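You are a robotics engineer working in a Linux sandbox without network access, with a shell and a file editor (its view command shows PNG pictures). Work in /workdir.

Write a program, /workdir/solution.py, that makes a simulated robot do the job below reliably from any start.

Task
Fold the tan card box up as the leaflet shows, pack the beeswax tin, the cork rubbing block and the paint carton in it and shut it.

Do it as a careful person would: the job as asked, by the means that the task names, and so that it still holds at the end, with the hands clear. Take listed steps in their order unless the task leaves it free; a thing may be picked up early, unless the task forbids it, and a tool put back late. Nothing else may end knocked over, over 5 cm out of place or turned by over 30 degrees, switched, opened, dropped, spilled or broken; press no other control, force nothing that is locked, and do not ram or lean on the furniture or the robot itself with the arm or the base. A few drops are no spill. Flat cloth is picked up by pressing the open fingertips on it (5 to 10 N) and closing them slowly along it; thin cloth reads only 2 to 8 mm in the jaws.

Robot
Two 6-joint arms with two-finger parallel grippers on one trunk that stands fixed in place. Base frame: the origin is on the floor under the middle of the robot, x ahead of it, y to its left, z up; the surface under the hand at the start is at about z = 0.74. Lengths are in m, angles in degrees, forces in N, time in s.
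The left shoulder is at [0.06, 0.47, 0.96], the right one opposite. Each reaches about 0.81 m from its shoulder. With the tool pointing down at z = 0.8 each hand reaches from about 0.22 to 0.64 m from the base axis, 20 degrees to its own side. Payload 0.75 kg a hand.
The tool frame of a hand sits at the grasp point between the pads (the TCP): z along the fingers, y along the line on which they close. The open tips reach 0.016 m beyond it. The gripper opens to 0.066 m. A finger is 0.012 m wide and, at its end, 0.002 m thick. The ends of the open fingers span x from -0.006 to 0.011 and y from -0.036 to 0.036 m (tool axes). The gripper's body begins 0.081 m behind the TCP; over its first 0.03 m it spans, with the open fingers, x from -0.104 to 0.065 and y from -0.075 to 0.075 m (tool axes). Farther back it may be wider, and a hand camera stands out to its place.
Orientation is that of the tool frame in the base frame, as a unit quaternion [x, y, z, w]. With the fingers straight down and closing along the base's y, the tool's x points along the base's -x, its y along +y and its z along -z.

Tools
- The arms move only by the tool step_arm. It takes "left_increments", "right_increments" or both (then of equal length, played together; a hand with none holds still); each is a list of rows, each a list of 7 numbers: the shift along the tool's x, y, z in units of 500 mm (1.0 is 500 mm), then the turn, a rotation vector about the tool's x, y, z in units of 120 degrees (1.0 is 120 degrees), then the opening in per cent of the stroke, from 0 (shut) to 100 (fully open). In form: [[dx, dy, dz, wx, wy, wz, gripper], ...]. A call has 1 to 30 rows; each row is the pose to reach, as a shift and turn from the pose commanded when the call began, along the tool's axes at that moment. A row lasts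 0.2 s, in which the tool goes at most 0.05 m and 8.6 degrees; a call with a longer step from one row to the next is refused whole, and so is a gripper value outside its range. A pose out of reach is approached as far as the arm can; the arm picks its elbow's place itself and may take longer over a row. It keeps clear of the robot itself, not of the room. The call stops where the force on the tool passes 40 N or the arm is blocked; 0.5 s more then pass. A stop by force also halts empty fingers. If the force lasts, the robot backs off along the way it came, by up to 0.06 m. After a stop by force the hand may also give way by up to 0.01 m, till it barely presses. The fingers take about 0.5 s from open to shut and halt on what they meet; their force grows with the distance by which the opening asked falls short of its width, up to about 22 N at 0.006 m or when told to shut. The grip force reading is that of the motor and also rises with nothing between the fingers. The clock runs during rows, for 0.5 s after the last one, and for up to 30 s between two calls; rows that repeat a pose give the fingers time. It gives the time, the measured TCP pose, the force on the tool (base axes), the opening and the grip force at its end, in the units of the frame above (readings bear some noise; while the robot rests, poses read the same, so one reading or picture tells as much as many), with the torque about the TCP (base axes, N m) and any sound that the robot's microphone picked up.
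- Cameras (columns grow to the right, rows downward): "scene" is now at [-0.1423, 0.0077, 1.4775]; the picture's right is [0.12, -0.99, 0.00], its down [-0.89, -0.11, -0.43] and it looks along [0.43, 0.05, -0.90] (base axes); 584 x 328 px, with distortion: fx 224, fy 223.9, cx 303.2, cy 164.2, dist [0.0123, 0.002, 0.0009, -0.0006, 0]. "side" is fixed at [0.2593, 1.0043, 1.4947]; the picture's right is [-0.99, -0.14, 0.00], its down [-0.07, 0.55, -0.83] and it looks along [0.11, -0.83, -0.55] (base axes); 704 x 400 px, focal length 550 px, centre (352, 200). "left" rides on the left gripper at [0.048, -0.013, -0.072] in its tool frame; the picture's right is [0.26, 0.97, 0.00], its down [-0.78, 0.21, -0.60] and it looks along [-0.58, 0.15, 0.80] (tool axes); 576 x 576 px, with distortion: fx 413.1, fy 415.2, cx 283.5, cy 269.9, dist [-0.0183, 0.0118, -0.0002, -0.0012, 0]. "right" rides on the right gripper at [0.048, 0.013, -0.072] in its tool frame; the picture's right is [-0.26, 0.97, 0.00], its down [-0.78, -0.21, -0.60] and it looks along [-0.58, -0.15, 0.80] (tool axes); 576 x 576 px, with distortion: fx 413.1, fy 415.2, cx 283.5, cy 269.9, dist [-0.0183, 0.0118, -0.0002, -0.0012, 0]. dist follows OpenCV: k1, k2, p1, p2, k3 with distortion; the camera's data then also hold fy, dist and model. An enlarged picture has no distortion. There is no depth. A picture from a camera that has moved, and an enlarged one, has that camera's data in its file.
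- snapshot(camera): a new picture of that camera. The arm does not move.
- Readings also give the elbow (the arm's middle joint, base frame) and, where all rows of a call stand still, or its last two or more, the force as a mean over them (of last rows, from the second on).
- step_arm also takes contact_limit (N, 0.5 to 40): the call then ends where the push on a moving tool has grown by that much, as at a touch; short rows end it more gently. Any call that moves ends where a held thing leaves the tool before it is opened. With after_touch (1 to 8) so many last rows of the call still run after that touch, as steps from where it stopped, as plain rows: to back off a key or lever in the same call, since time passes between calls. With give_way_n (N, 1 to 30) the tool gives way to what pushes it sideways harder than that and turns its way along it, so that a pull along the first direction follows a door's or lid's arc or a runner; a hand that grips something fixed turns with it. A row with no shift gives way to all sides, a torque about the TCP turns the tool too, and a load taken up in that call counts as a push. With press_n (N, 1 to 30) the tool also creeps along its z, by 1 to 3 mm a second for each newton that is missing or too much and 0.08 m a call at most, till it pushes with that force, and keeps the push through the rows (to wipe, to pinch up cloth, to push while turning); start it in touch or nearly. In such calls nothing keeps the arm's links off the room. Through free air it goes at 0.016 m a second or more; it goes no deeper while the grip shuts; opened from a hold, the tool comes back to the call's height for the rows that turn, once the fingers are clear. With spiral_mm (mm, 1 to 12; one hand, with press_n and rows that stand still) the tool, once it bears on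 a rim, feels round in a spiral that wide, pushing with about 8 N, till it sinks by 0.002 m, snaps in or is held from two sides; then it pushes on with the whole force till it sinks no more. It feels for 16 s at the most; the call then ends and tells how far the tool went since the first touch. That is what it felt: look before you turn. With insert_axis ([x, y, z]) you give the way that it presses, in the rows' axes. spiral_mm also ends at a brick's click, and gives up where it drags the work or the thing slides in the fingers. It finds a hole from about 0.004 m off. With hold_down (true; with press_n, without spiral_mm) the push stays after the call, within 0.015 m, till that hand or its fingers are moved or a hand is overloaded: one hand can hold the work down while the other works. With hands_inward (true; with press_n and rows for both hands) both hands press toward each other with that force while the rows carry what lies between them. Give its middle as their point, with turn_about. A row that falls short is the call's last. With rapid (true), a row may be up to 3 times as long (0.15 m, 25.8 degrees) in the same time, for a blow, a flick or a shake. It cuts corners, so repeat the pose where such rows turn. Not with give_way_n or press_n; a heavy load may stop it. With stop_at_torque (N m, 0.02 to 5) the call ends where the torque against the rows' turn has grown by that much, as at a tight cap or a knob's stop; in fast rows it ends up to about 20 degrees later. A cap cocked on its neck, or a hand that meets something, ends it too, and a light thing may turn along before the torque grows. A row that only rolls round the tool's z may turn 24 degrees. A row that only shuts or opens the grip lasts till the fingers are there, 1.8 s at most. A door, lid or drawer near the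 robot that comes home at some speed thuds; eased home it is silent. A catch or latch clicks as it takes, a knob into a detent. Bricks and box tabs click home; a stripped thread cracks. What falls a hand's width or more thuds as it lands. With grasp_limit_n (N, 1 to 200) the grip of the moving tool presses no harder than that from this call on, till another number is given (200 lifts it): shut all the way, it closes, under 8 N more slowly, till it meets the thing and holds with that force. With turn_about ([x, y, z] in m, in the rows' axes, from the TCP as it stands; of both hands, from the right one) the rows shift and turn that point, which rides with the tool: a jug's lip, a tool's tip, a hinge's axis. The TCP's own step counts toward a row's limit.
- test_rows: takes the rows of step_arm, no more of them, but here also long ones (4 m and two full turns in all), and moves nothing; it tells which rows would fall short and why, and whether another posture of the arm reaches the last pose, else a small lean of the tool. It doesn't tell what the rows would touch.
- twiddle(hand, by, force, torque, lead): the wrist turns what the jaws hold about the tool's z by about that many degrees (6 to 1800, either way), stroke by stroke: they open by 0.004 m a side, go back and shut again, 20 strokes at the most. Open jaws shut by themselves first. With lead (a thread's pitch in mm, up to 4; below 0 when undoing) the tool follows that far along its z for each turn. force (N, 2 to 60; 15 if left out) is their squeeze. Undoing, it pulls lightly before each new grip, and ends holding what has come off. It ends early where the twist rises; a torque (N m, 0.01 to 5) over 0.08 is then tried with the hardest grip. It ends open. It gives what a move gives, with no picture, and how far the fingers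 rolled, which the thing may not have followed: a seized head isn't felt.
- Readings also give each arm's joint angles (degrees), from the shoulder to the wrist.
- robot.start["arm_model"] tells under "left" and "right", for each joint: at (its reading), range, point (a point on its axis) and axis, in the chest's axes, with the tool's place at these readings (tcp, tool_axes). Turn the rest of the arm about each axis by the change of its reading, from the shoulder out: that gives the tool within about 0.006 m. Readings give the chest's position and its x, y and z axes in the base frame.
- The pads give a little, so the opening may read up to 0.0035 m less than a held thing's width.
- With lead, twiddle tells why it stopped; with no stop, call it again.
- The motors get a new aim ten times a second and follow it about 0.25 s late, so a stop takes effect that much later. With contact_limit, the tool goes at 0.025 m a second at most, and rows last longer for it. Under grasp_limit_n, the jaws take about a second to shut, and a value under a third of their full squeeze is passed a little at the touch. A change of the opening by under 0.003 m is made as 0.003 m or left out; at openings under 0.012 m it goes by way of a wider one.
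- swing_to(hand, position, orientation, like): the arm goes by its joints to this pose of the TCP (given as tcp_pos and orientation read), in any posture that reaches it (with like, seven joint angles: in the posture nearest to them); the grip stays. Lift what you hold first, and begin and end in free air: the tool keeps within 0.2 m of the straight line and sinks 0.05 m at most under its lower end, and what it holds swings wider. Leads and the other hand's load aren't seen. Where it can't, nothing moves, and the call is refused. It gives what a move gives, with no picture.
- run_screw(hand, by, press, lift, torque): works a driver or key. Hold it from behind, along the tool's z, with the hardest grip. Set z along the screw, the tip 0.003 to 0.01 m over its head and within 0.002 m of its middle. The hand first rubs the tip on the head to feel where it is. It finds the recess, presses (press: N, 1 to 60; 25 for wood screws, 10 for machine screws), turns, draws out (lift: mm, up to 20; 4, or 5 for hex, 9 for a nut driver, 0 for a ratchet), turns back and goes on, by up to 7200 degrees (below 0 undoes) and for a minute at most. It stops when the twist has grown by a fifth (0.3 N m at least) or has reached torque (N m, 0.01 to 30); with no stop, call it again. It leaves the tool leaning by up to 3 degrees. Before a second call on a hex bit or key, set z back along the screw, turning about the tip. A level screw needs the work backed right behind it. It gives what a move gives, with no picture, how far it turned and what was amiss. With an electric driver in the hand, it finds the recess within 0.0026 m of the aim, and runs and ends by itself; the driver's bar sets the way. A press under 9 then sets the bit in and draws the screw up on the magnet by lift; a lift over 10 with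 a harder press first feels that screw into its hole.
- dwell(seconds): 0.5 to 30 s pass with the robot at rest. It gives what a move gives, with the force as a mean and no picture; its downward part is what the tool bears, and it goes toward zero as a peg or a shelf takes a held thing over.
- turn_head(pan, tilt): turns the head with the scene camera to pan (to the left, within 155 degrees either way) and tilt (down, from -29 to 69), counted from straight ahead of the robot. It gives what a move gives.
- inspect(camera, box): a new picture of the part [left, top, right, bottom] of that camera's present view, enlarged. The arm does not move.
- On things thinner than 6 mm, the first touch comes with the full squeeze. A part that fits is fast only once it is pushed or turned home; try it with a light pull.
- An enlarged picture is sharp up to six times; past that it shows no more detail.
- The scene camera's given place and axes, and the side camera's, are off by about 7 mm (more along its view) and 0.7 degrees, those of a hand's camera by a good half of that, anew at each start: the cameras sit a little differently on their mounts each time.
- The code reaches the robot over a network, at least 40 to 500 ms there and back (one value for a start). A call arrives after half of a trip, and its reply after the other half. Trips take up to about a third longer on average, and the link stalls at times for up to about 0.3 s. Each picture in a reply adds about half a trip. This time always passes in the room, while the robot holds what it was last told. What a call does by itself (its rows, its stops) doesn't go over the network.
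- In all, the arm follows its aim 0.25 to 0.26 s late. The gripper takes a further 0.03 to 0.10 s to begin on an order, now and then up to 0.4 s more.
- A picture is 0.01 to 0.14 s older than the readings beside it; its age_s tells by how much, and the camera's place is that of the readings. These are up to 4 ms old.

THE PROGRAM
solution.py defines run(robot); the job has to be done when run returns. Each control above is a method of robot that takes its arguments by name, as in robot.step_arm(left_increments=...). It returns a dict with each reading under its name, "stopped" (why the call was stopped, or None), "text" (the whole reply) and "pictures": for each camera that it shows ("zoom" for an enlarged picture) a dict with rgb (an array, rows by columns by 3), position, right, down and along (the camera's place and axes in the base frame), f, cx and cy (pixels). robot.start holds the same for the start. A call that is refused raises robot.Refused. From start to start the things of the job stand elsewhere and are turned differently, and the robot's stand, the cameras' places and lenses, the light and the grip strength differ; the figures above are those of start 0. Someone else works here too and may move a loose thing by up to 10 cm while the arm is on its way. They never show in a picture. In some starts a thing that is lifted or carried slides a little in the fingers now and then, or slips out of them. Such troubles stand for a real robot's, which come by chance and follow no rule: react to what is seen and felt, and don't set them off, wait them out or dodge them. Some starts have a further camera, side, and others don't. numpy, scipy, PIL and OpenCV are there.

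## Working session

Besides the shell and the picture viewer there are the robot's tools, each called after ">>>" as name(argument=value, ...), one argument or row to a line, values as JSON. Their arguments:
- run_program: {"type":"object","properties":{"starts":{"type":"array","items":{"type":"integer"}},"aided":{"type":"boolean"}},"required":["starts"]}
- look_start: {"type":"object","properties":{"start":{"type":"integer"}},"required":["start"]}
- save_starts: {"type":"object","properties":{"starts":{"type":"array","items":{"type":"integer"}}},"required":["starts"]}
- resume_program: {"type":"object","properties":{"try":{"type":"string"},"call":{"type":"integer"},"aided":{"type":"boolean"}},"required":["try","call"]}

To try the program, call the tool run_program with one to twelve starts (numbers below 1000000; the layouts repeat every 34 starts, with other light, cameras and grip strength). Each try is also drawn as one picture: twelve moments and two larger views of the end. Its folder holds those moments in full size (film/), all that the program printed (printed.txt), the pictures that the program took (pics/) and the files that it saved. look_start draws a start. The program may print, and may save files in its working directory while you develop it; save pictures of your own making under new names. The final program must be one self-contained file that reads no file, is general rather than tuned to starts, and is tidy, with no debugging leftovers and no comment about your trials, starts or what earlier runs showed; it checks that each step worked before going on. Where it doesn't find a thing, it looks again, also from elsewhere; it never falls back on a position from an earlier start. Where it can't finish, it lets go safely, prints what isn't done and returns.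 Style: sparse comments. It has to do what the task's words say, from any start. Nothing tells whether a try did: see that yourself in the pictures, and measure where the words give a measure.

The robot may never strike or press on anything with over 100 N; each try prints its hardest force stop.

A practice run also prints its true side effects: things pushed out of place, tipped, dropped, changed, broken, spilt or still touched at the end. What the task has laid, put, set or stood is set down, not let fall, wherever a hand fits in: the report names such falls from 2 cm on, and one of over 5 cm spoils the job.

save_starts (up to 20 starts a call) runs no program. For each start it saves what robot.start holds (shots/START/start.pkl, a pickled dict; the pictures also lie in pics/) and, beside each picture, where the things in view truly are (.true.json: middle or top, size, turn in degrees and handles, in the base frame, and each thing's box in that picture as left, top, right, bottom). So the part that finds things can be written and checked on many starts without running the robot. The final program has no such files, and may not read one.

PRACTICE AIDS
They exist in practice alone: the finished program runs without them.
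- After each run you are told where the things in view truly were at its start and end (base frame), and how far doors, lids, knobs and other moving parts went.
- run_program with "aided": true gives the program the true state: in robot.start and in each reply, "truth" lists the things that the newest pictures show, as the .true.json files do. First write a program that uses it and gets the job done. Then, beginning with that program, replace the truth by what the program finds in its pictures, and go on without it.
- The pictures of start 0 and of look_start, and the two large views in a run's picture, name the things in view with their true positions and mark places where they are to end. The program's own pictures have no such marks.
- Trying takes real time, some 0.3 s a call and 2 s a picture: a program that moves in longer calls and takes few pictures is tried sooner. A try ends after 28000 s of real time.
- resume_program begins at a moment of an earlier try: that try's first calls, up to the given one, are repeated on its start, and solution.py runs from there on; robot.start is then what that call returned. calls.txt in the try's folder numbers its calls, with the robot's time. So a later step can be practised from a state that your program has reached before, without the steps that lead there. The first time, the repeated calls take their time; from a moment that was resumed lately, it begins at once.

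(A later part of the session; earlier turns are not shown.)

>>> resume_program(
  try="092_start1033",
  call=331,
  aided=true,
)

```text
start 1033: the program ran to its end; ended at 608 s after 16 calls; force stops 1, the hardest at 40 N; side effects: kit is still touched; kit inner is still touched; picture: runs/095_start1033/film.png
truly, at the start (base frame, m): tan card box middle [0.312, 0.097, 0.741], turned -172.0 degrees; beeswax tin middle [0.608, 0.234, 0.75], turned 35.0 degrees; tan card box inside top [0.312, 0.095, 0.743], turned -172.0 degrees; cork rubbing block middle [0.536, 0.008, 0.75], turned -74.0 degrees; paint carton middle [0.453, 0.323, 0.75], turned -46.0 degrees; tan card box back wall middle [0.327, -0.013, 0.741], turned to -0.0 degrees (shut 90.0, open 0.0); tan card box left back ear middle [0.442, 0.003, 0.741], turned to 0.0 degrees (shut 90.0, open 0.0); tan card box lid middle [0.341, -0.118, 0.741], turned to 0.0 degrees (shut 90.0, open 0.0); tan card box left lid wing middle [0.447, -0.107, 0.741], turned to 0.0 degrees (shut 90.0, open 0.0); tan card box left side middle [0.427, 0.113, 0.741], turned to 0.0 degrees (shut 90.0, open 0.0); tan card box right back ear middle [0.212, -0.029, 0.741], turned to 0.0 degrees (shut 90.0, open 0.0); tan card box right lid wing middle [0.237, -0.136, 0.741], turned to 0.0 degrees (shut 90.0, open 0.0); tan card box right side middle [0.197, 0.081, 0.741], turned to 0.0 degrees (shut 90.0, open 0.0); tan card box lid flap middle [0.355, -0.219, 0.741], turned to 0.0 degrees (shut 90.0, open 0.0); tan card box front wall middle [0.296, 0.207, 0.741], turned to -0.0 degrees (shut 90.0, open 0.0); tapered walnut key middle [0.532, 0.461, 0.757], turned -90.0 degrees
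truly, at the end (base frame, m): tan card box middle [0.393, 0.065, 0.741], turned 179.0 degrees; beeswax tin middle [0.608, 0.234, 0.75], turned 35.0 degrees; tan card box inside top [0.393, 0.063, 0.743], turned 179.0 degrees; cork rubbing block middle [0.592, 0.016, 0.75], turned -75.0 degrees; paint carton middle [0.487, 0.324, 0.75], turned -45.0 degrees; tan card box wall top middle [0.394, 0.147, 0.791], turned to 72.7 degrees (shut 90.0, open 0.0); tan card box front wall middle [0.394, 0.151, 0.766], turned to 91.0 degrees (shut 90.0, open 0.0); tan card box inner wall middle [0.394, 0.12, 0.793], turned to 14.3 degrees (shut 90.0, open 0.0); tan card box back wall middle [0.391, -0.047, 0.742], turned to 0.2 degrees (shut 90.0, open 0.0); tan card box left front ear middle [0.459, 0.14, 0.768], turned to 103.6 degrees (shut 90.0, open 0.0); tan card box right front ear middle [0.33, 0.142, 0.767], turned to 103.1 degrees (shut 90.0, open 0.0); tan card box right side middle [0.301, 0.066, 0.766], turned to 88.0 degrees (shut 90.0, open 0.0); tan card box left side middle [0.486, 0.063, 0.766], turned to 86.1 degrees (shut 90.0, open 0.0); tan card box left back ear middle [0.488, -0.047, 0.766], turned to -8.0 degrees (shut 90.0, open 0.0); tan card box right back ear middle [0.288, -0.043, 0.766], turned to -22.5 degrees (shut 90.0, open 0.0); tan card box lid middle [0.39, -0.153, 0.742], turned to -0.2 degrees (shut 90.0, open 0.0)
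truly, parts that move: tan card box back wall turns from 90 (shut) to 0 (open) degrees: -0 at the start, -0 to 0.2 on the way, 0.2 at the end; tan card box left back ear turns from 90 (shut) to 0 (open) degrees: 0 at the start, -8 to 0 on the way, -8 at the end; tan card box lid turns from 90 (shut) to 0 (open) degrees: 0 at the start, -0.2 to 0 on the way, -0.2 at the end; tan card box left lid wing turns from 90 (shut) to 0 (open) degrees: 0 at the start, 0 to 0 on the way, 0 at the end; tan card box left side turns from 90 (shut) to 0 (open) degrees: 0 at the start, 0 to 86.1 on the way, 86.1 at the end; tan card box right back ear turns from 90 (shut) to 0 (open) degrees: 0 at the start, -22.5 to 0 on the way, -22.5 at the end; tan card box right lid wing turns from 90 (shut) to 0 (open) degrees: 0 at the start, 0 to 0.3 on the way, 0.3 at the end; tan card box right side turns from 90 (shut) to 0 (open) degrees: 0 at the start, 0 to 90 on the way, 88 at the end
{'left': array([-5.6, -2.9, -0. ]), 'right': array([0., 0., 0.])} FW -0 WT 7 IW 6 LS 86 RS 90 LE 87 RE 85
15 m [ 1.7 -1.   0.2] F [-6.6  7.   4.3] FW 69 WT 25 IW 12 LS 86 RS 88 LE 87 RE 88
18 m [ 0.9 -2.3  2.3] F [-6.6  7.   5.4] FW 82 WT 24 IW 11 LS 86 RS 88 LE 89 RE 89
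21 m [ 0.1  0.8 -1.1] F [ 0.4  2.6 -5.5] FW 88 WT 22 IW 11 LS 86 RS 88 LE 89 RE 90
24 m [ 0.2  4.9 -1. ] F [-11.1  13.4  10.7] FW 91 WT 42 IW 14 LS 85 RS 88 LE 102 RE 106
27 m [0.2 6.7 1.3] F [-12.8  15.6  15.9] FW 91 WT 69 IW 14 LS 85 RS 88 LE 104 RE 109
30 m [0.9 6.2 9.8] F [-17.9  20.   27. ] FW 91 WT 71 IW 14 LS 86 RS 88 LE 104 RE 108

FAILED stopped in row 3 (left hand): the force on the tool passed its limit at 40 N (the readings ['experiment:1827', 'fold_front:1187', 'm:1825'] box=393,65,-1 LS=86 RS=88 LFE=104 RFE=103 LBE=-8 RBE=-22 FW=91 WT=73 IW=14
clock 608 real 50 cpu 1
```

```bash
cd /workdir && ls && wc -l src/*.py && cat src/g_fold.py
```

```text
006_start1.fit
006_start4.fit
build.py
dev.py
devkit.py
dry.py
dryall.sh
e1.py
ed.py
exp.py
geo.py
kin.py
kin_c.py
last.sh
lib.py
lib0.py
m.png
m1.png
m7.png
mont.py
old
p.sh
pics
q.sh
rect.py
rect_raw.png
runs
shots
solution.py
src
start0
sysid.py
sysid2.py
sysid3.py
sysid4.py
sysid5.py
t1.py
t10.py
t11.py
t12.py
t13.py
t14.py
t15.py
t16.py
t17.py
t18.py
t19.py
t2.py
t20.py
t21.py
t22.py
t23.py
t24.py
t3.py
t4.py
t5.py
t6.py
t7.py
t8.py
t9.py
tab.py
vis0.py
vm.py
x1.py
   82 src/a_base.py
  123 src/b_arm.py
  114 src/c_box.py
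  169 src/c_vision.py
  142 src/d_rig.py
  157 src/e_survey.py
  222 src/f_bench.py
  278 src/g_fold.py
  307 src/h_pack.py
  110 src/i_run.py
 1704 total


# For the panels that are raised off the table: the hand, the point of the edge that it takes,
# the bearing of its camera, and how far the panel is bent so that it springs back to its place.
LIFTS = {
    "near side": ("left", (-140.3, 66), 90, 149), "far side": ("left", (140.3, 66), 90, 154),
    "inner": ("left", (0, 188.7), 0, None),
    "near wing": ("right", (-127.7, -250), -90, 150), "far wing": ("right", (127.7, -250), -90, 150),
    "flap": ("right", (0, -337.5), 0, 129)}
LOCKED = {"front": 89, "top": 86, "inner": 94}
SHUT = {"back": 88, "lid": 91, "flap": 88}


def sprung(bend):
    """The angle to which a crease springs back after it was held at this one."""
    return 0.63 * (bend - 7.5)


def between(stages, count):
    """That many even steps from each stage to the next."""
    return [step for ends in zip(stages, stages[1:]) for step in np.linspace(*ends, count + 1)[1:]]


class Folder(Bench):
    def __init__(self, robot):
        super().__init__(robot)
        self.bends = {}

    def bend_for(self, name, usual):
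        """How far to bend a crease: farther than last time, if that proved too little."""
        short = sprung(usual) - self.angles[name]
        more = np.clip(short / 0.63, 0, 10) if short < 25 else 0
        self.bends[name] = min(self.bends[name] + more, usual + 15) if name in self.bends else usual
        return self.bends[name]

    def pry(self, panel, press=23, shove=5, squeeze=9, skid=6):
        """One fingertip stands beside the crease while the other drags the panel's edge up."""
        (hand, edge, look, _), out = LIFTS[panel], CREASES[panel][1]
        arm, upright, angle = self.rig.arms[hand], tool(-abs(look)), 44 if panel == "inner" else 40
        edge, half = vec(*edge, 0), vec(0, np.sign(upright[:, 1] @ out) / 2, 0)
        outer, inner, down = 5 * EX + STROKE * half, 5 * EX - STROKE * half, -press * EZ

        def leaned(by):
            return rot(np.cross(out, EZ), by) @ upright

        def lifted(a, wider, lift=0, force=None):
            span = folded(panel, edge, {panel: a}) - edge + chord - CARD * EZ
            gap, lean = np.linalg.norm(span), np.degrees(np.arctan2(span[2], span @ out))
            point = foot + lift * EZ - out * (skid if lift else min(a / 20, 1) * skid)
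            return station(point, leaned(lean), 5 * EX - gap * half, min(gap + wider, STROKE), force)

        self.doubt(panel, range(0, 34, 2))
        spot, self.offset[hand][2] = edge + 3 * out, 0
        self.descend(hand, station(spot + 7 * EZ, leaned(-4.5), outer, STROKE), 68, skip=())
        self.move(hand, station(spot - 2 * EZ, leaned(-4.5), outer, force=-5 * EZ), step=3)
        if self.spot(hand, outer)[2] > 10:
            raise Failed("something lies beside the %s" % panel)
        self.offset[hand][2] = -self.spot(hand, outer)[2]
        tips(self, hand, 'land', out)
        self.move(hand, station(spot - STROKE * out + 2 * EZ, leaned(-2.6), inner, force=down))
        self.move(hand, *[(None, None, 48, down)] * 6, grasp_limit_n=squeeze)
        tips(self, hand, 'shut', out)
        foot, chord = self.spot(hand, 5 * EX - arm.width * half) * (1, 1, 0) + 2 * EZ, arm.width * out
        self.move(hand, *[lifted(a, -12, 0, down - shove * out) for a in np.r_[2:10:3, 12:angle + 1:4]])
        log(self, hand, 'up from %.0f ff%.0f' % (chord @ out, arm.grip))
        if arm.grip > 2:
            self.wait(6)
            self.angles[panel] = 19
        self.move(hand, lifted(angle, 0, 1), lifted(angle, 0, 5), lifted(0.75 * angle, 8, 8),
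                  lifted(0.5 * angle, 8, 13), grasp_limit_n=200)
        tip = self.spot(hand)
        self.move(hand, (tip + 10 * out + 15 * EZ,), (tip + 20 * out + 50 * EZ, leaned(5)))

    def swept(self, name, angle, force=0, off=0):
        """The outer finger's pad under a panel's edge, later its tip on the panel's face."""
        (hand, edge, look, _), out = LIFTS[name], CREASES[name][1]
        edge, axis = vec(*edge, -off), np.cross(out, EZ)
        lean = np.interp(angle, (25, 60), (4, 16)) if out[0] < 0 else 16
        if angle < 84 - lean:
            corner = folded(name, edge, {name: angle})
            point = corner - min(12, max(corner[2] - 1, 0)) * (rot(axis, -lean - 6) @ EZ) + off * out
        else:
            point = folded(name, edge - 12 * out, {name: angle})
        R = rot(axis, -lean) @ tool(look, -look, 15 * (look != 0))
        push = rot(axis, angle) @ (EZ - out * (angle < 45)) * force
        return station(point, R, (5 * (look == 0), np.sign(R[:, 1] @ out) * STROKE / 2, 0), STROKE, push)

    def raise_panel(self, name):
        (hand, _, _, usual), (parent, out, _) = LIFTS[name], CREASES[name]
        start, over = self.angles[name], self.bend_for(name, usual)
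        self.doubt(name, np.r_[0:76:2, 76:112])
        self.hold(other(hand), -3 * out, y=-162 if parent == "lid" else None)
        self.recheck()
        self.descend(hand, self.swept(name, start, off=4 + start / 20), 45)
        self.move(hand, *[self.swept(name, a, 4) for a in np.r_[start:over:9, over]])
        self.rig.insist(hand, self.box.R @ rot(np.cross(out, EZ), over) @ EZ, 4)
        self.wait(12)
        log(self, hand, 'held')
        self.angles[name] = sprung(over)
        for ear in carried_by(name)[1:]:
            self.angles[ear] = -18
            self.doubt(ear, range(-48, 1, 2))
        self.move(hand, *[self.swept(name, a, off=3) for a in np.linspace(over - 10, 0.5 * over - 3, 8)])
        self.rise(hand, 40)

    def square_side(self, name):
        start = min(self.angles[name], 80) - 4
        self.doubt(name, range(60, 105, 1))
        self.hold("right")
        self.recheck()
        self.descend("left", self.swept(name, start, off=6), 45)
        self.move("left", *[self.swept(name, a, 1) for a in np.linspace(start, 101, 6)])
        log(self, "left", 'pushed')
        self.move("left", *[self.swept(name, a, off=3) for a in (85, 75)])
        self.rise("left", 45)

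    def fold_ear(self, name):
        """Push low on the ear, so that it folds and its side does not."""
        side, out, distance = CREASES[name]
        s, way = CREASES[side][1][0], out[1]
        hand, over = "left" if way > 0 else "right", self.bend_for(name, 147)
        upright, slope = tool(90 * way, -90 * way, 18), self.angles[side]

        def pushed(a, off=0, lift=0):
            point = folded(name, (106 * s, way * (distance + 44), -off), {side: slope, name: a})
            lean = np.interp(a, (60, 130), (min(95 - slope, 16) if s > 0 else 7, -22))
            point[2] = 16 + lift + max(0, -lean) * 0.2
            gap = np.interp(a, (0, 40, 90, 125), (62, 40, 40, 12))
            return station(point, rot(EY, s * lean) @ upright, (10, -s * way * gap / 2, 0), gap)

        self.doubt(side, range(60, 105, 1))
        self.doubt(name, range(-48, 112, 3))
        self.hold(other(hand))
        self.recheck()
        start = min(self.angles[name], 60) - 3
        self.descend(hand, pushed(start, 12), 64, skip=(name,), pause=0.75)
        self.move(hand, *[pushed(a) for a in np.linspace(start, over, 15)])
        self.wait(10)
        log(self, hand, 'held')
        self.angles[name] = sprung(over)
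        self.move(hand, *[pushed(a, 3) for a in np.linspace(over - 10, 75, 6)], pushed(75, 3, 55))

    def fold_front(self):
        """Roll the front wall, its top and the inner wall over the ears in one sweep.
        The top only folds before the inner wall does if the finger pushes close to their creases."""
        def rolled(front, top, inner, along, lean, gap, force, off=0):
            angles, way = {"front": front, "top": top, "inner": inner}, front + top + inner
            if way < 115 - lean:
                corner = folded("inner", (0, 188.7, -off), angles)
                point = corner - min(12, max(corner[2] - 2, 0)) * (rot(EX, 25 - lean) @ EZ) + off * EY
            else:
                point = folded("inner", (0, 142.4 + along, -off), angles)
            push = rot(EX, way) @ (EZ - EY * (way < 50)) * force
            tip = 5 * EX - (gap / 2 + np.interp(way, (150, 200), (1.5, 0))) * EY
            return station(point, rot(EX, -lean) @ tool(0), tip, gap, push)

        def propped(front, height, gap, force):
            point = folded("front", (0, 86.6 + height, 0), {"front": front})
            return station(point, rot(EX, -42) @ tool(0), (5, gap / 2, 0), gap, -2 * EY - force * EZ)

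        front, top, inner = [self.angles[name] for name in LOCKED]
        if front + top + inner < 100:
            bent, way = (max(top, 12), max(inner, 16)), rolled
            stages = [(front, top, inner, 32, 42, 0, 2.5), (max(front, 44), *bent, 32, 42, 10, 2.5), (66, top + 3, 10, 10, 38, 50, 2.5),
                      (90, top + 3, 10, 3, 34, 56, 5), (90, 55, 14, 16, 28, 56, 5), (90, 97, 16, 17, 14, 50, 7)]
            first = rolled(*stages[0][:6], 0, 5)
        else:
            # Half rolled already: the outer finger props the front wall while the inner one presses by the ridge.
            stages, way = [(front - 14, 44, 60, 0), (90, 42, 60, 0), (90, 43, 18, 0), (90, 34, 18, 14)], propped
            first = propped(*stages[0])
        tuck = (90, 97, 16, 17, 14 if way is rolled else 36, 50 if way is rolled else 24, 7), (90, 97, 30, 30, 8, 42, 4), (90, 97, 58, 38, -8, 27, 3)
        sprung_back = [dict(zip(LOCKED, a)) for a in product((42, 51), range(4, 60, 7), (55, 65, 75))]
        early = [dict(zip(LOCKED, a)) for a in product(range(0, 57, 4), (3, 12, 30, 50), (6, 14, 22))]
        self.doubt("front", sprung_back + early * (inner < 40))
        self.hold("right", -5 * EY)
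        self.recheck()
        self.descend("left", first, 40, 10 * EY)
        self.move("left", *[way(*s) for s in between(stages, 6)], *[rolled(*s) for s in between(tuck, 6)])
        log(self, "left", 'inner')
        self.angles.update(LOCKED)
        self.doubts = [("front", [LOCKED] + sprung_back)]
        self.lock_front()

    def lock_front(self):
        """Pinch the inner wall against the front wall, low down, and draw its tabs into the slots."""
        R = rot(EX, 8) @ tool(0)
        self.move("left", station((0, 74, 12), R, gap=31, force=-3 * EZ))
        for gap in (20, 14):
            self.move("left", *[station((0, 88.5 - gap / 2, 13), R, gap=gap, force=2 * EY)] * 3)
        self.move("left", *[station((0, 83.5, 13), R, gap=0)] * 3)
        log(self, "left", 'shut g%.0f' % self.rig.arms["left"].grip)
        if self.rig.arms["left"].width < 14:
            self.move("left", *[station((0, 83.5, 13 - d), R, force=-3 * d * EZ) for d in (1, 2, 3, 4, 5, 6, 6)],
                      grasp_limit_n=11)
        tip = self.spot("left")
        self.move("left", (tip,), (tip,), (tip, None, self.rig.arms["left"].width + 20), (tip,), grasp_limit_n=200)
        log(self, "left", 'open')
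        self.rise("left", 80)

    def seat_front(self):
        R = tool(90, -90, 8)
        self.descend("left", (vec(0, 83, 60), R, 50, None), 30)
        self.move("left", *[(vec(0, 83, 51.5), R, None, -f * EZ) for f in (5, 12, 20, 27, 27)], step=4)
        log(self, "left", 'pressed')
        self.angles.update({name: 89 for name in CREASES if "side" in name or "front ear" in name})
        self.rise("left", 50)

    def lift_lid(self):
        """Raise the lid by its flap, with a slight pull that keeps it in line with the back wall."""
        flap = self.angles["flap"]

        def pinched(back, gap, off=0):
            point = folded("flap", (0, -317 - off, CARD / 2), {"back": back, "lid": min(back, 3), "flap": flap})
            pull = rot(EX, -back) @ EY * -min(back / 10, 3)
            return station(point, rot(EX, 90 - 0.8 * back - flap) @ tool(0), gap=gap, force=pull * (gap == 0))

        self.descend("right", pinched(0, 32), 40, -10 * EY)
        self.move("right", *[pinched(0, 0)] * 5, grasp_limit_n=8)
        self.move("right", *[pinched(a, 0) for a in np.r_[2:55:4]])
        log(self, "right", 'lifted')
        if self.rig.arms["right"].width < 1.2:
            raise Failed("the flap isn't in the fingers")
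        self.wait(3)
        self.move("right", *[pinched(a, 0) for a in np.linspace(50, 28, 7)])
        self.move("right", *[pinched(28, 30)] * 3, pinched(28, 30, 40), grasp_limit_n=200)
        self.angles.update(back=24, lid=0)
        log(self, "right", 'let go')

    def behind(self, back, lid, along=None, force=0, off=0):
        """The right hand's fingertips on the outside of the lid, that far from its crease."""
        along = np.interp(lid, (30, 80), (100, 116)) if along is None else along
        point = folded("lid", (0, -135.5 - along, -off), {"back": back, "lid": lid})
        return station(point, tool(-90, 90, 35), (10 * (back + lid < 125), 0, 0), 0, rot(EX, -back - lid) @ EZ * force)

    def stand_back_wall(self):
        """Get under the lid and stand it up, then run down it and push the back wall home."""
        back, lid = self.angles["back"], self.angles["lid"]
        half = max(0.75 * (90 - lid), back)
        stages = [(back - 4, lid, 144, 0), (half, 95 - half, 144, 0), (half, 95 - half, 0, 1), (90, 0, -4, 4)]
        self.move("right", self.behind(back, lid, 250), step=40, turn=8)
        self.move("right", self.behind(back, lid, 235, off=45), self.behind(back, lid, 144, off=45))
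        log(self, "right", 'under')
        self.move("right", *[self.behind(*s) for s in between(stages, 8)])
        log(self, "right", 'stood')
        self.wait(6)

    def shut(self):
        """The right hand swings the lid. The left one stands on the front wall, as a ramp for the flap."""
        def guide(lean, sway, lift=-1, force=13):
            return station((0, 83, 52 + lift), rot(EY, sway) @ rot(EX, -lean) @ tool(0), (5, 6, 0), 12, -force * EZ)

        self.doubt("back", [SHUT] + [{"back": b, "lid": a} for b, a in product(range(0, 91, 8), range(0, 78, 7))])
        self.descend("left", guide(56, -8, 7, 0), 40, skip=())
        self.move("left", guide(56, -8), step=3)
        log(self, "left", 'stands')
        if self.angles["back"] + self.angles["lid"] < 15:
            self.lift_lid()
        self.stand_back_wall()
        lid = min(self.angles["lid"], 60)
        stages = (90, lid, 0, 3), (90, max(lid, 30), 100, 2), (90, 64, 111, 2)
        self.move("right", *[self.behind(*s) for s in between(stages, 9)])
        log(self, "right", 'lid64')
        # The ramp rears up and tucks the flap in. It sways sideways all the while, so that friction can't jam the flap.
        course = (56, -8, 64), (43, -3, 62), (30, 2, 61), (31, 6, 67), (33, 9, 73), (35, 12, 79)
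        for ends in zip(course, course[1:]):
            part = between(ends, 5)
            self.move_together({"left": [guide(lean, sway) for lean, sway, _ in part],
                                "right": [self.behind(90, a, force=4) for _, _, a in part]})
            log(self, "right", 'lid%d' % part[-1][2])
            if self.rig.miss("right")[2] > 9:
                raise Failed("the lid sticks")
        tip = self.spot("left")
        self.move("left", (tip + 6 * EZ,), (tip + vec(0, 5, 13),), (tip + vec(0, 20, 25),), (tip + vec(0, 60, 70),))
        self.move("right", *[self.behind(90, a, force=6) for a in (82, 85, 88, 91)])
        log(self, "right", 'down')
        self.wait(10)
        self.angles.update(SHUT)
        self.rise("right", 60)
```

```bash
cd /workdir && cat src/a_base.py src/b_arm.py src/c_box.py
```

```text
import re
from itertools import islice, product

import cv2
import numpy as np
from scipy.ndimage import map_coordinates
from scipy.optimize import least_squares
from scipy.spatial.transform import Rotation

# Lengths are in mm. The box frame lies on the table under the middle of the
# box's floor: Y points to the front wall, X to the side away from the robot.
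TABLE = 740.0
DECK = 186, 838  # front and top of the robot's own body, with a margin
CARD = 3.0
TIP = 16.0
STROKE = 66.0
HANDS = ("left", "right")
SIDE = {"left": 1, "right": -1}
EX, EY, EZ = np.eye(3)


class Failed(Exception):
    pass


class Stopped(Failed):
    pass


def vec(*a):
    return np.array(a, float)


def unit(v):
    return np.asarray(v, float) / np.linalg.norm(v)


def expm(w):
    return cv2.Rodrigues(np.asarray(w, float))[0]


def logm(R):
    return Rotation.from_matrix(R).as_rotvec()


def rot(axis, deg):
    return expm(unit(axis) * np.radians(deg))


def frame(z, y):
    z = unit(z)
    y = unit(y - z * (z @ y))
    return np.column_stack([np.cross(y, z), y, z])


def polar(r, deg):
    return r * np.cos(np.radians(deg)), r * np.sin(np.radians(deg))


class Place:
    """A pose on the table."""

    def __init__(self, x, y, yaw):
        self.x, self.y, self.yaw = x, y, yaw
        self.o, self.R = vec(x, y, TABLE), rot(EZ, yaw)

    def world(self, p):
        return np.asarray(p, float) @ self.R.T + self.o

    def edges(self, edges):
        return self.world(edges[0]), edges[1] @ self.R.T, edges[2] @ self.R.T

    def local(self, p):
        return (np.asarray(p, float) - self.o) @ self.R

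    def moved(self, x, y, yaw):
        return Place(self.x + x, self.y + y, self.yaw + yaw)

    def apart(self, other):
        """About how far the box's parts lie from where they would at the other place."""
        return np.linalg.norm(self.o - other.o) + 2.5 * abs(self.yaw - other.yaw)


def hull(gap):
    """Points on the hand's outside, in the tool's axes from the fingertips."""
    fingers = [(x, s * (gap / 2 + 2 + 0.47 * h), -h) for s in (1, -1) for h in range(0, 80, 10)
               for x in (-0.4 * h, 10 + 0.25 * h)]
    rail = [(x, y, -90) for x in (-25, 25) for y in np.linspace(-77, 77, 9)]
    cameras = [(x, y, z) for x, z in ((65, -85), (45, -85), (-90, -108), (-117, -108), (-117, -153))
               for y in (-33, -11, 11, 33)]
    return np.array(fingers + rail + cameras)


class Arm:
    """Kinematics of one arm, with its joint offsets and friction."""

    USED = [0, 1, 3, 4, 5, 6]
    STRAIGHT = np.radians(11)
    FRICTION = vec(0.19, 1.18, 0.47, 0.17, 0.22, 0.17)
    SAG = vec(0, -1.37, -0.37, 0.05, -0.02, 0)
    WEIGHT = vec(21, 15)
    STIFFNESS = vec(150, 240, 300, 60, 80, 10) * 1000

    def __init__(self, name, start):
        m = start["arm_model"][name]
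        chest = vec(*start["chest position"]) * 1000
        self.name = name
        self.at = np.radians(m["at"])[self.USED]
        self.range = np.radians(m["range"])[self.USED]
        self.range[2, 0] = self.STRAIGHT
        self.points = np.array(m["point"])[self.USED] * 1000 + chest
        self.axes = np.array([unit(m["axis"][i]) for i in self.USED])
        self.tcp = vec(*m["tcp"]) * 1000 + chest
        self.tool = Rotation.from_matrix(np.array(m["tool_axes"]).T).as_matrix()
        self.calib = np.zeros(15)
        self.bias = np.zeros(6)
        self.way = np.zeros(6)
        self.read(start)
        self.home = self.q
        self.aim = self.reading
        self.goal = self.pose()
        self.gap = min(self.width, STROKE)

    def fk(self, q):
        R, t, axes, points = np.eye(3), np.zeros(3), [], []
        for a, c, d in zip(self.axes, self.points, q - self.at):
            axes.append(R @ a)
            points.append(R @ c + t)
            Q = expm(a * d)
            t, R = t + R @ (c - Q @ c), R @ Q
        p, axes = R @ self.tcp + t, np.array(axes)
        return p, R @ self.tool, np.vstack([np.cross(axes, p - points).T, axes.T])

    def true_fk(self, q, calib=None, lever=None):
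        c = self.calib if calib is None else calib
        lever = self.fk(q)[2][2] if lever is None else lever
        d = c[:6].copy()
        d[[1, 2, 4]] += c[6:9] * (lever[[1, 2, 4]] + (500, 290, 0)) / 1000
        p, R, J = self.fk(q + d)
        return p + TIP * R[:, 2], R, J

    def ik(self, tip, R, q):
        """Joint readings at which the fingertips truly lie at this pose, and the miss."""
        w = vec(1, 1, 1, 200, 200, 200)
        for _ in range(40):
            p, Q, J = self.true_fk(q)
            e = np.r_[tip - TIP * R[:, 2] - p + TIP * Q[:, 2], logm(R @ Q.T)] * w
            if np.abs(e).max() < 0.03:
                break
            J = J * w[:, None]
            step = np.linalg.solve(J.T @ J + 30 * np.eye(6), J.T @ e)
            q = q + step * min(1, 0.3 / np.abs(step).max())
            q = np.clip(q, self.range[:, 0] + 0.04, self.range[:, 1] - 0.04)
        return q, np.linalg.norm(e)

    def span(self, point):
        return np.linalg.norm((point - self.points[0])[:2])

    def bearing(self, point):
        x, y, _ = point - self.points[0]
        return np.degrees(np.arctan2(y, x))

    def reaches(self, tip, R):
        x, _, z = (tip + hull(STROKE) @ R.T).T
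        if self.span(tip - 200 * R[:, 2]) > 588 or np.any((x < DECK[0]) & (z < DECK[1])):
            return False
        return self.ik(tip, R, self.q)[1] < 1

    def read(self, reply):
        pos = vec(*reply[self.name + "_tcp_pos"]) * 1000
        R = Rotation.from_quat(reply[self.name + "_orientation"]).as_matrix()
        q = np.radians(reply[self.name + "_joint angles"])[self.USED]
        p, Q, J = self.fk(q)
        w = vec(20, 20, 20, 1600, 1600, 1600)
        e = np.r_[pos - p, logm(R @ Q.T)] * w
        A = np.vstack([J * w[:, None], np.eye(6) * 2000])
        self.q = q + np.linalg.lstsq(A, np.r_[e, np.zeros(6)], rcond=None)[0]
        self.reading = pos, R
        self.width = reply[self.name + "_gripper_width"] * 1000
        self.grip = reply[self.name + "_finger_force"]

    def pose(self):
        return self.true_fk(self.q)[:2]

    def lag(self, J, force=None):
        """By how much the joints stay behind their aims. Their friction grows with the load they bear."""
        torque = np.zeros(6) if force is None else J[:3].T @ force
        weight, borne = np.ones((2, 6))
        weight[1] = 0.36 + J[2, 1:3] @ (-0.0026, 0.0021)
        borne[1:3] = np.clip(np.abs(1 + torque[1:3] / (self.WEIGHT * J[2, 1:3])), 0.2, 1.5)
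        return np.radians(weight * (self.way * borne * self.FRICTION + self.SAG)) + self.bias + torque / self.STIFFNESS

    def aims(self, path):
        """Poses to command, so that the arm follows the path in spite of its friction."""
        q, out = self.q, []
        for tip, R, gap, force in path:
            nxt, miss = self.ik(tip, R, q)
            if miss > (12 if tip[2] < TABLE + 90 else 60):
                raise Failed("the %s hand can't reach %s" % (self.name, tip.round()))
            self.way = np.clip(self.way + (nxt - q) / np.radians(0.15), -1, 1)
            q, J = nxt, self.fk(nxt)[2]
            out.append((*self.fk(q + self.lag(J, force))[:2], gap))
        self.wanted = q
        return out



def mirrored(half):
    return half + [(-x, y) for x, y in half[::-1]]


# Each panel's parent, the way it points on the flat blank, and how far out its crease lies.
CREASES = {
    "front": ("floor", EY, 86.6), "top": ("front", EY, 135.5), "inner": ("top", EY, 142.4),
    "back": ("floor", -EY, 86.6), "lid": ("back", -EY, 135.5), "flap": ("lid", -EY, 298.5)}
PANELS = {
    "floor": mirrored([(91.5, -86.6), (91.5, 86.6)]),
    "front": mirrored([(93, 86.6), (93, 135.5)]),
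    "top": mirrored([(88.7, 135.5), (88.4, 142.4)]),
    "inner": mirrored([(88.4, 142.4), (86, 188.7)]),
    "back": mirrored([(93, -135.5), (93, -86.6)]),
    "lid": mirrored([(87.3, -298), (87.3, -135.5)]),
    "flap": mirrored([(70.5, -337.5), (82, -298)])}
for _name, _s in (("far", 1), ("near", -1)):
    for _part, _crease, _outline in (
            ("side", ("floor", _s * EX, 91.5), [(91.5, -83.3), (140.3, -83.3), (140.3, 83.3), (91.5, 83.3)]),
            ("front ear", (_name + " side", EY, 83.3),
             [(95, 83.3), (138.3, 83.3), (138.3, 123), (128.7, 142.7), (95, 142.7)]),
            ("back ear", (_name + " side", -EY, 83.3),
             [(95, -139), (128.3, -139), (138.3, -119.3), (138.3, -83.3), (95, -83.3)]),
            ("tab", ("inner", EY, 188.7), [(33, 188.7), (68, 188.7), (66, 191.7), (35, 191.7)]),
            ("wing", ("lid", _s * EX, 87), [(87, -290), (127.7, -274.3), (127.7, -185.3), (117, -166),
                                            (110, -156), (103, -148), (95, -142.6), (87, -141.7)])):
        CREASES[_name + " " + _part] = _crease
        PANELS[_name + " " + _part] = [(_s * x, y) for x, y in _outline][::_s]
SLOTS = [[(s * 32.7, 82), (s * 69, 82), (s * 69, 77.3), (s * 32.7, 77.3)][::s] for s in (1, -1)]


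def folded(panel, points, angles):
    """Where points of the flat blank lie once the creases have these angles."""
    p = np.asarray(points, float)
    while panel in CREASES:
        parent, out, distance = CREASES[panel]
        crease = out * distance + EZ * CARD / 2
        p = (p - crease) @ rot(np.cross(out, EZ), angles.get(panel, 0)).T + crease
        panel = parent
    return p


def rim(outline, z, step=4):
    """Points along a counterclockwise outline, and its direction there."""
    points, ways = [], []
    for a, b in zip(outline, outline[1:] + outline[:1]):
        a, d = vec(*a, z), vec(*b, z) - (*a, z)
        n = int(np.linalg.norm(d) / step)
        points += [a + d * (k + 0.5) / n for k in range(n)]
        ways += [unit(d)] * n
    return np.array(points), np.array(ways)


def covers(panel, points, margin=0.0):
    outline = np.float32(PANELS[panel])
    return np.array([cv2.pointPolygonTest(outline, (float(x), float(y)), True) > margin for x, y, _ in points])


def blank_edges():
    """Points, directions and outward normals of the flat blank's cut edges."""
    P, T = map(np.vstack, zip(*(rim(outline, CARD) for outline in [*PANELS.values(), *SLOTS])))
    N = np.cross(T, EZ)
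    free = ~np.any([covers(panel, P + 3.5 * N, -0.5) for panel in PANELS], 0)
    free |= (np.abs(P[:, 1] - 79.6) < 3) & (np.abs(P[:, 0]) < 80)
    return np.array([P[free], T[free], N[free]])


def folded_rim(panel, angles, z):
    P, T = rim(PANELS[panel], z)
    moved = folded(panel, P, angles)
    return moved, folded(panel, P + T, angles) - moved


def slabs(angles, panels=PANELS):
    return [folded(panel, [(x, y, z) for x, y in PANELS[panel] for z in (0, CARD)], angles) for panel in panels]


def hidden_by_card(eye, points, angles):
    """Which points of the box frame can't be seen from there for the box's own panels."""
    hidden = np.zeros(len(points), bool)
    for panel in PANELS:
        origin, *ends = folded(panel, np.vstack([0 * EZ, np.eye(3)]) + EZ * CARD / 2, angles)
        e, p = (eye - origin) @ (ends - origin).T, (points - origin) @ (ends - origin).T
        through = np.flatnonzero((p[:, 2] * e[2] < 0) & (np.abs(p[:, 2]) > CARD))
        if len(through):
            p = p[through]
            hidden[through] |= covers(panel, p + (e - p) * p[:, 2:] / (p[:, 2:] - e[2]), -1.5)
    return hidden


def carried_by(name):
    """A panel and all that hang on it."""
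    return [name] + [p for child, (parent, _, _) in CREASES.items() if parent == name for p in carried_by(child)]


class Item:
    """A thing to pack. Its hues are given as shares of the card's, its slot in the box frame."""

    HEIGHT = 20

    def __init__(self, name, length, width, hues, slot, rough=False):
        self.name, self.width, self.hues, self.slot, self.rough = name, width, hues, slot, rough
        self.round = length == width
        if self.round:
            self.outline = np.array([(*polar(width / 2, a), 0) for a in range(0, 360, 20)])
        else:
            corners = mirrored([(length / 2, -width / 2), (length / 2, width / 2)])
            self.outline = np.vstack([rim(corners, 0, 10)[0], np.c_[corners, np.zeros(4)]])
        self.solid = np.vstack([self.outline, self.outline + self.HEIGHT * EZ])
        self.top = (0.92 if self.round else 1) * self.outline + self.HEIGHT * EZ
        self.place = None
        self.stowed = False
```

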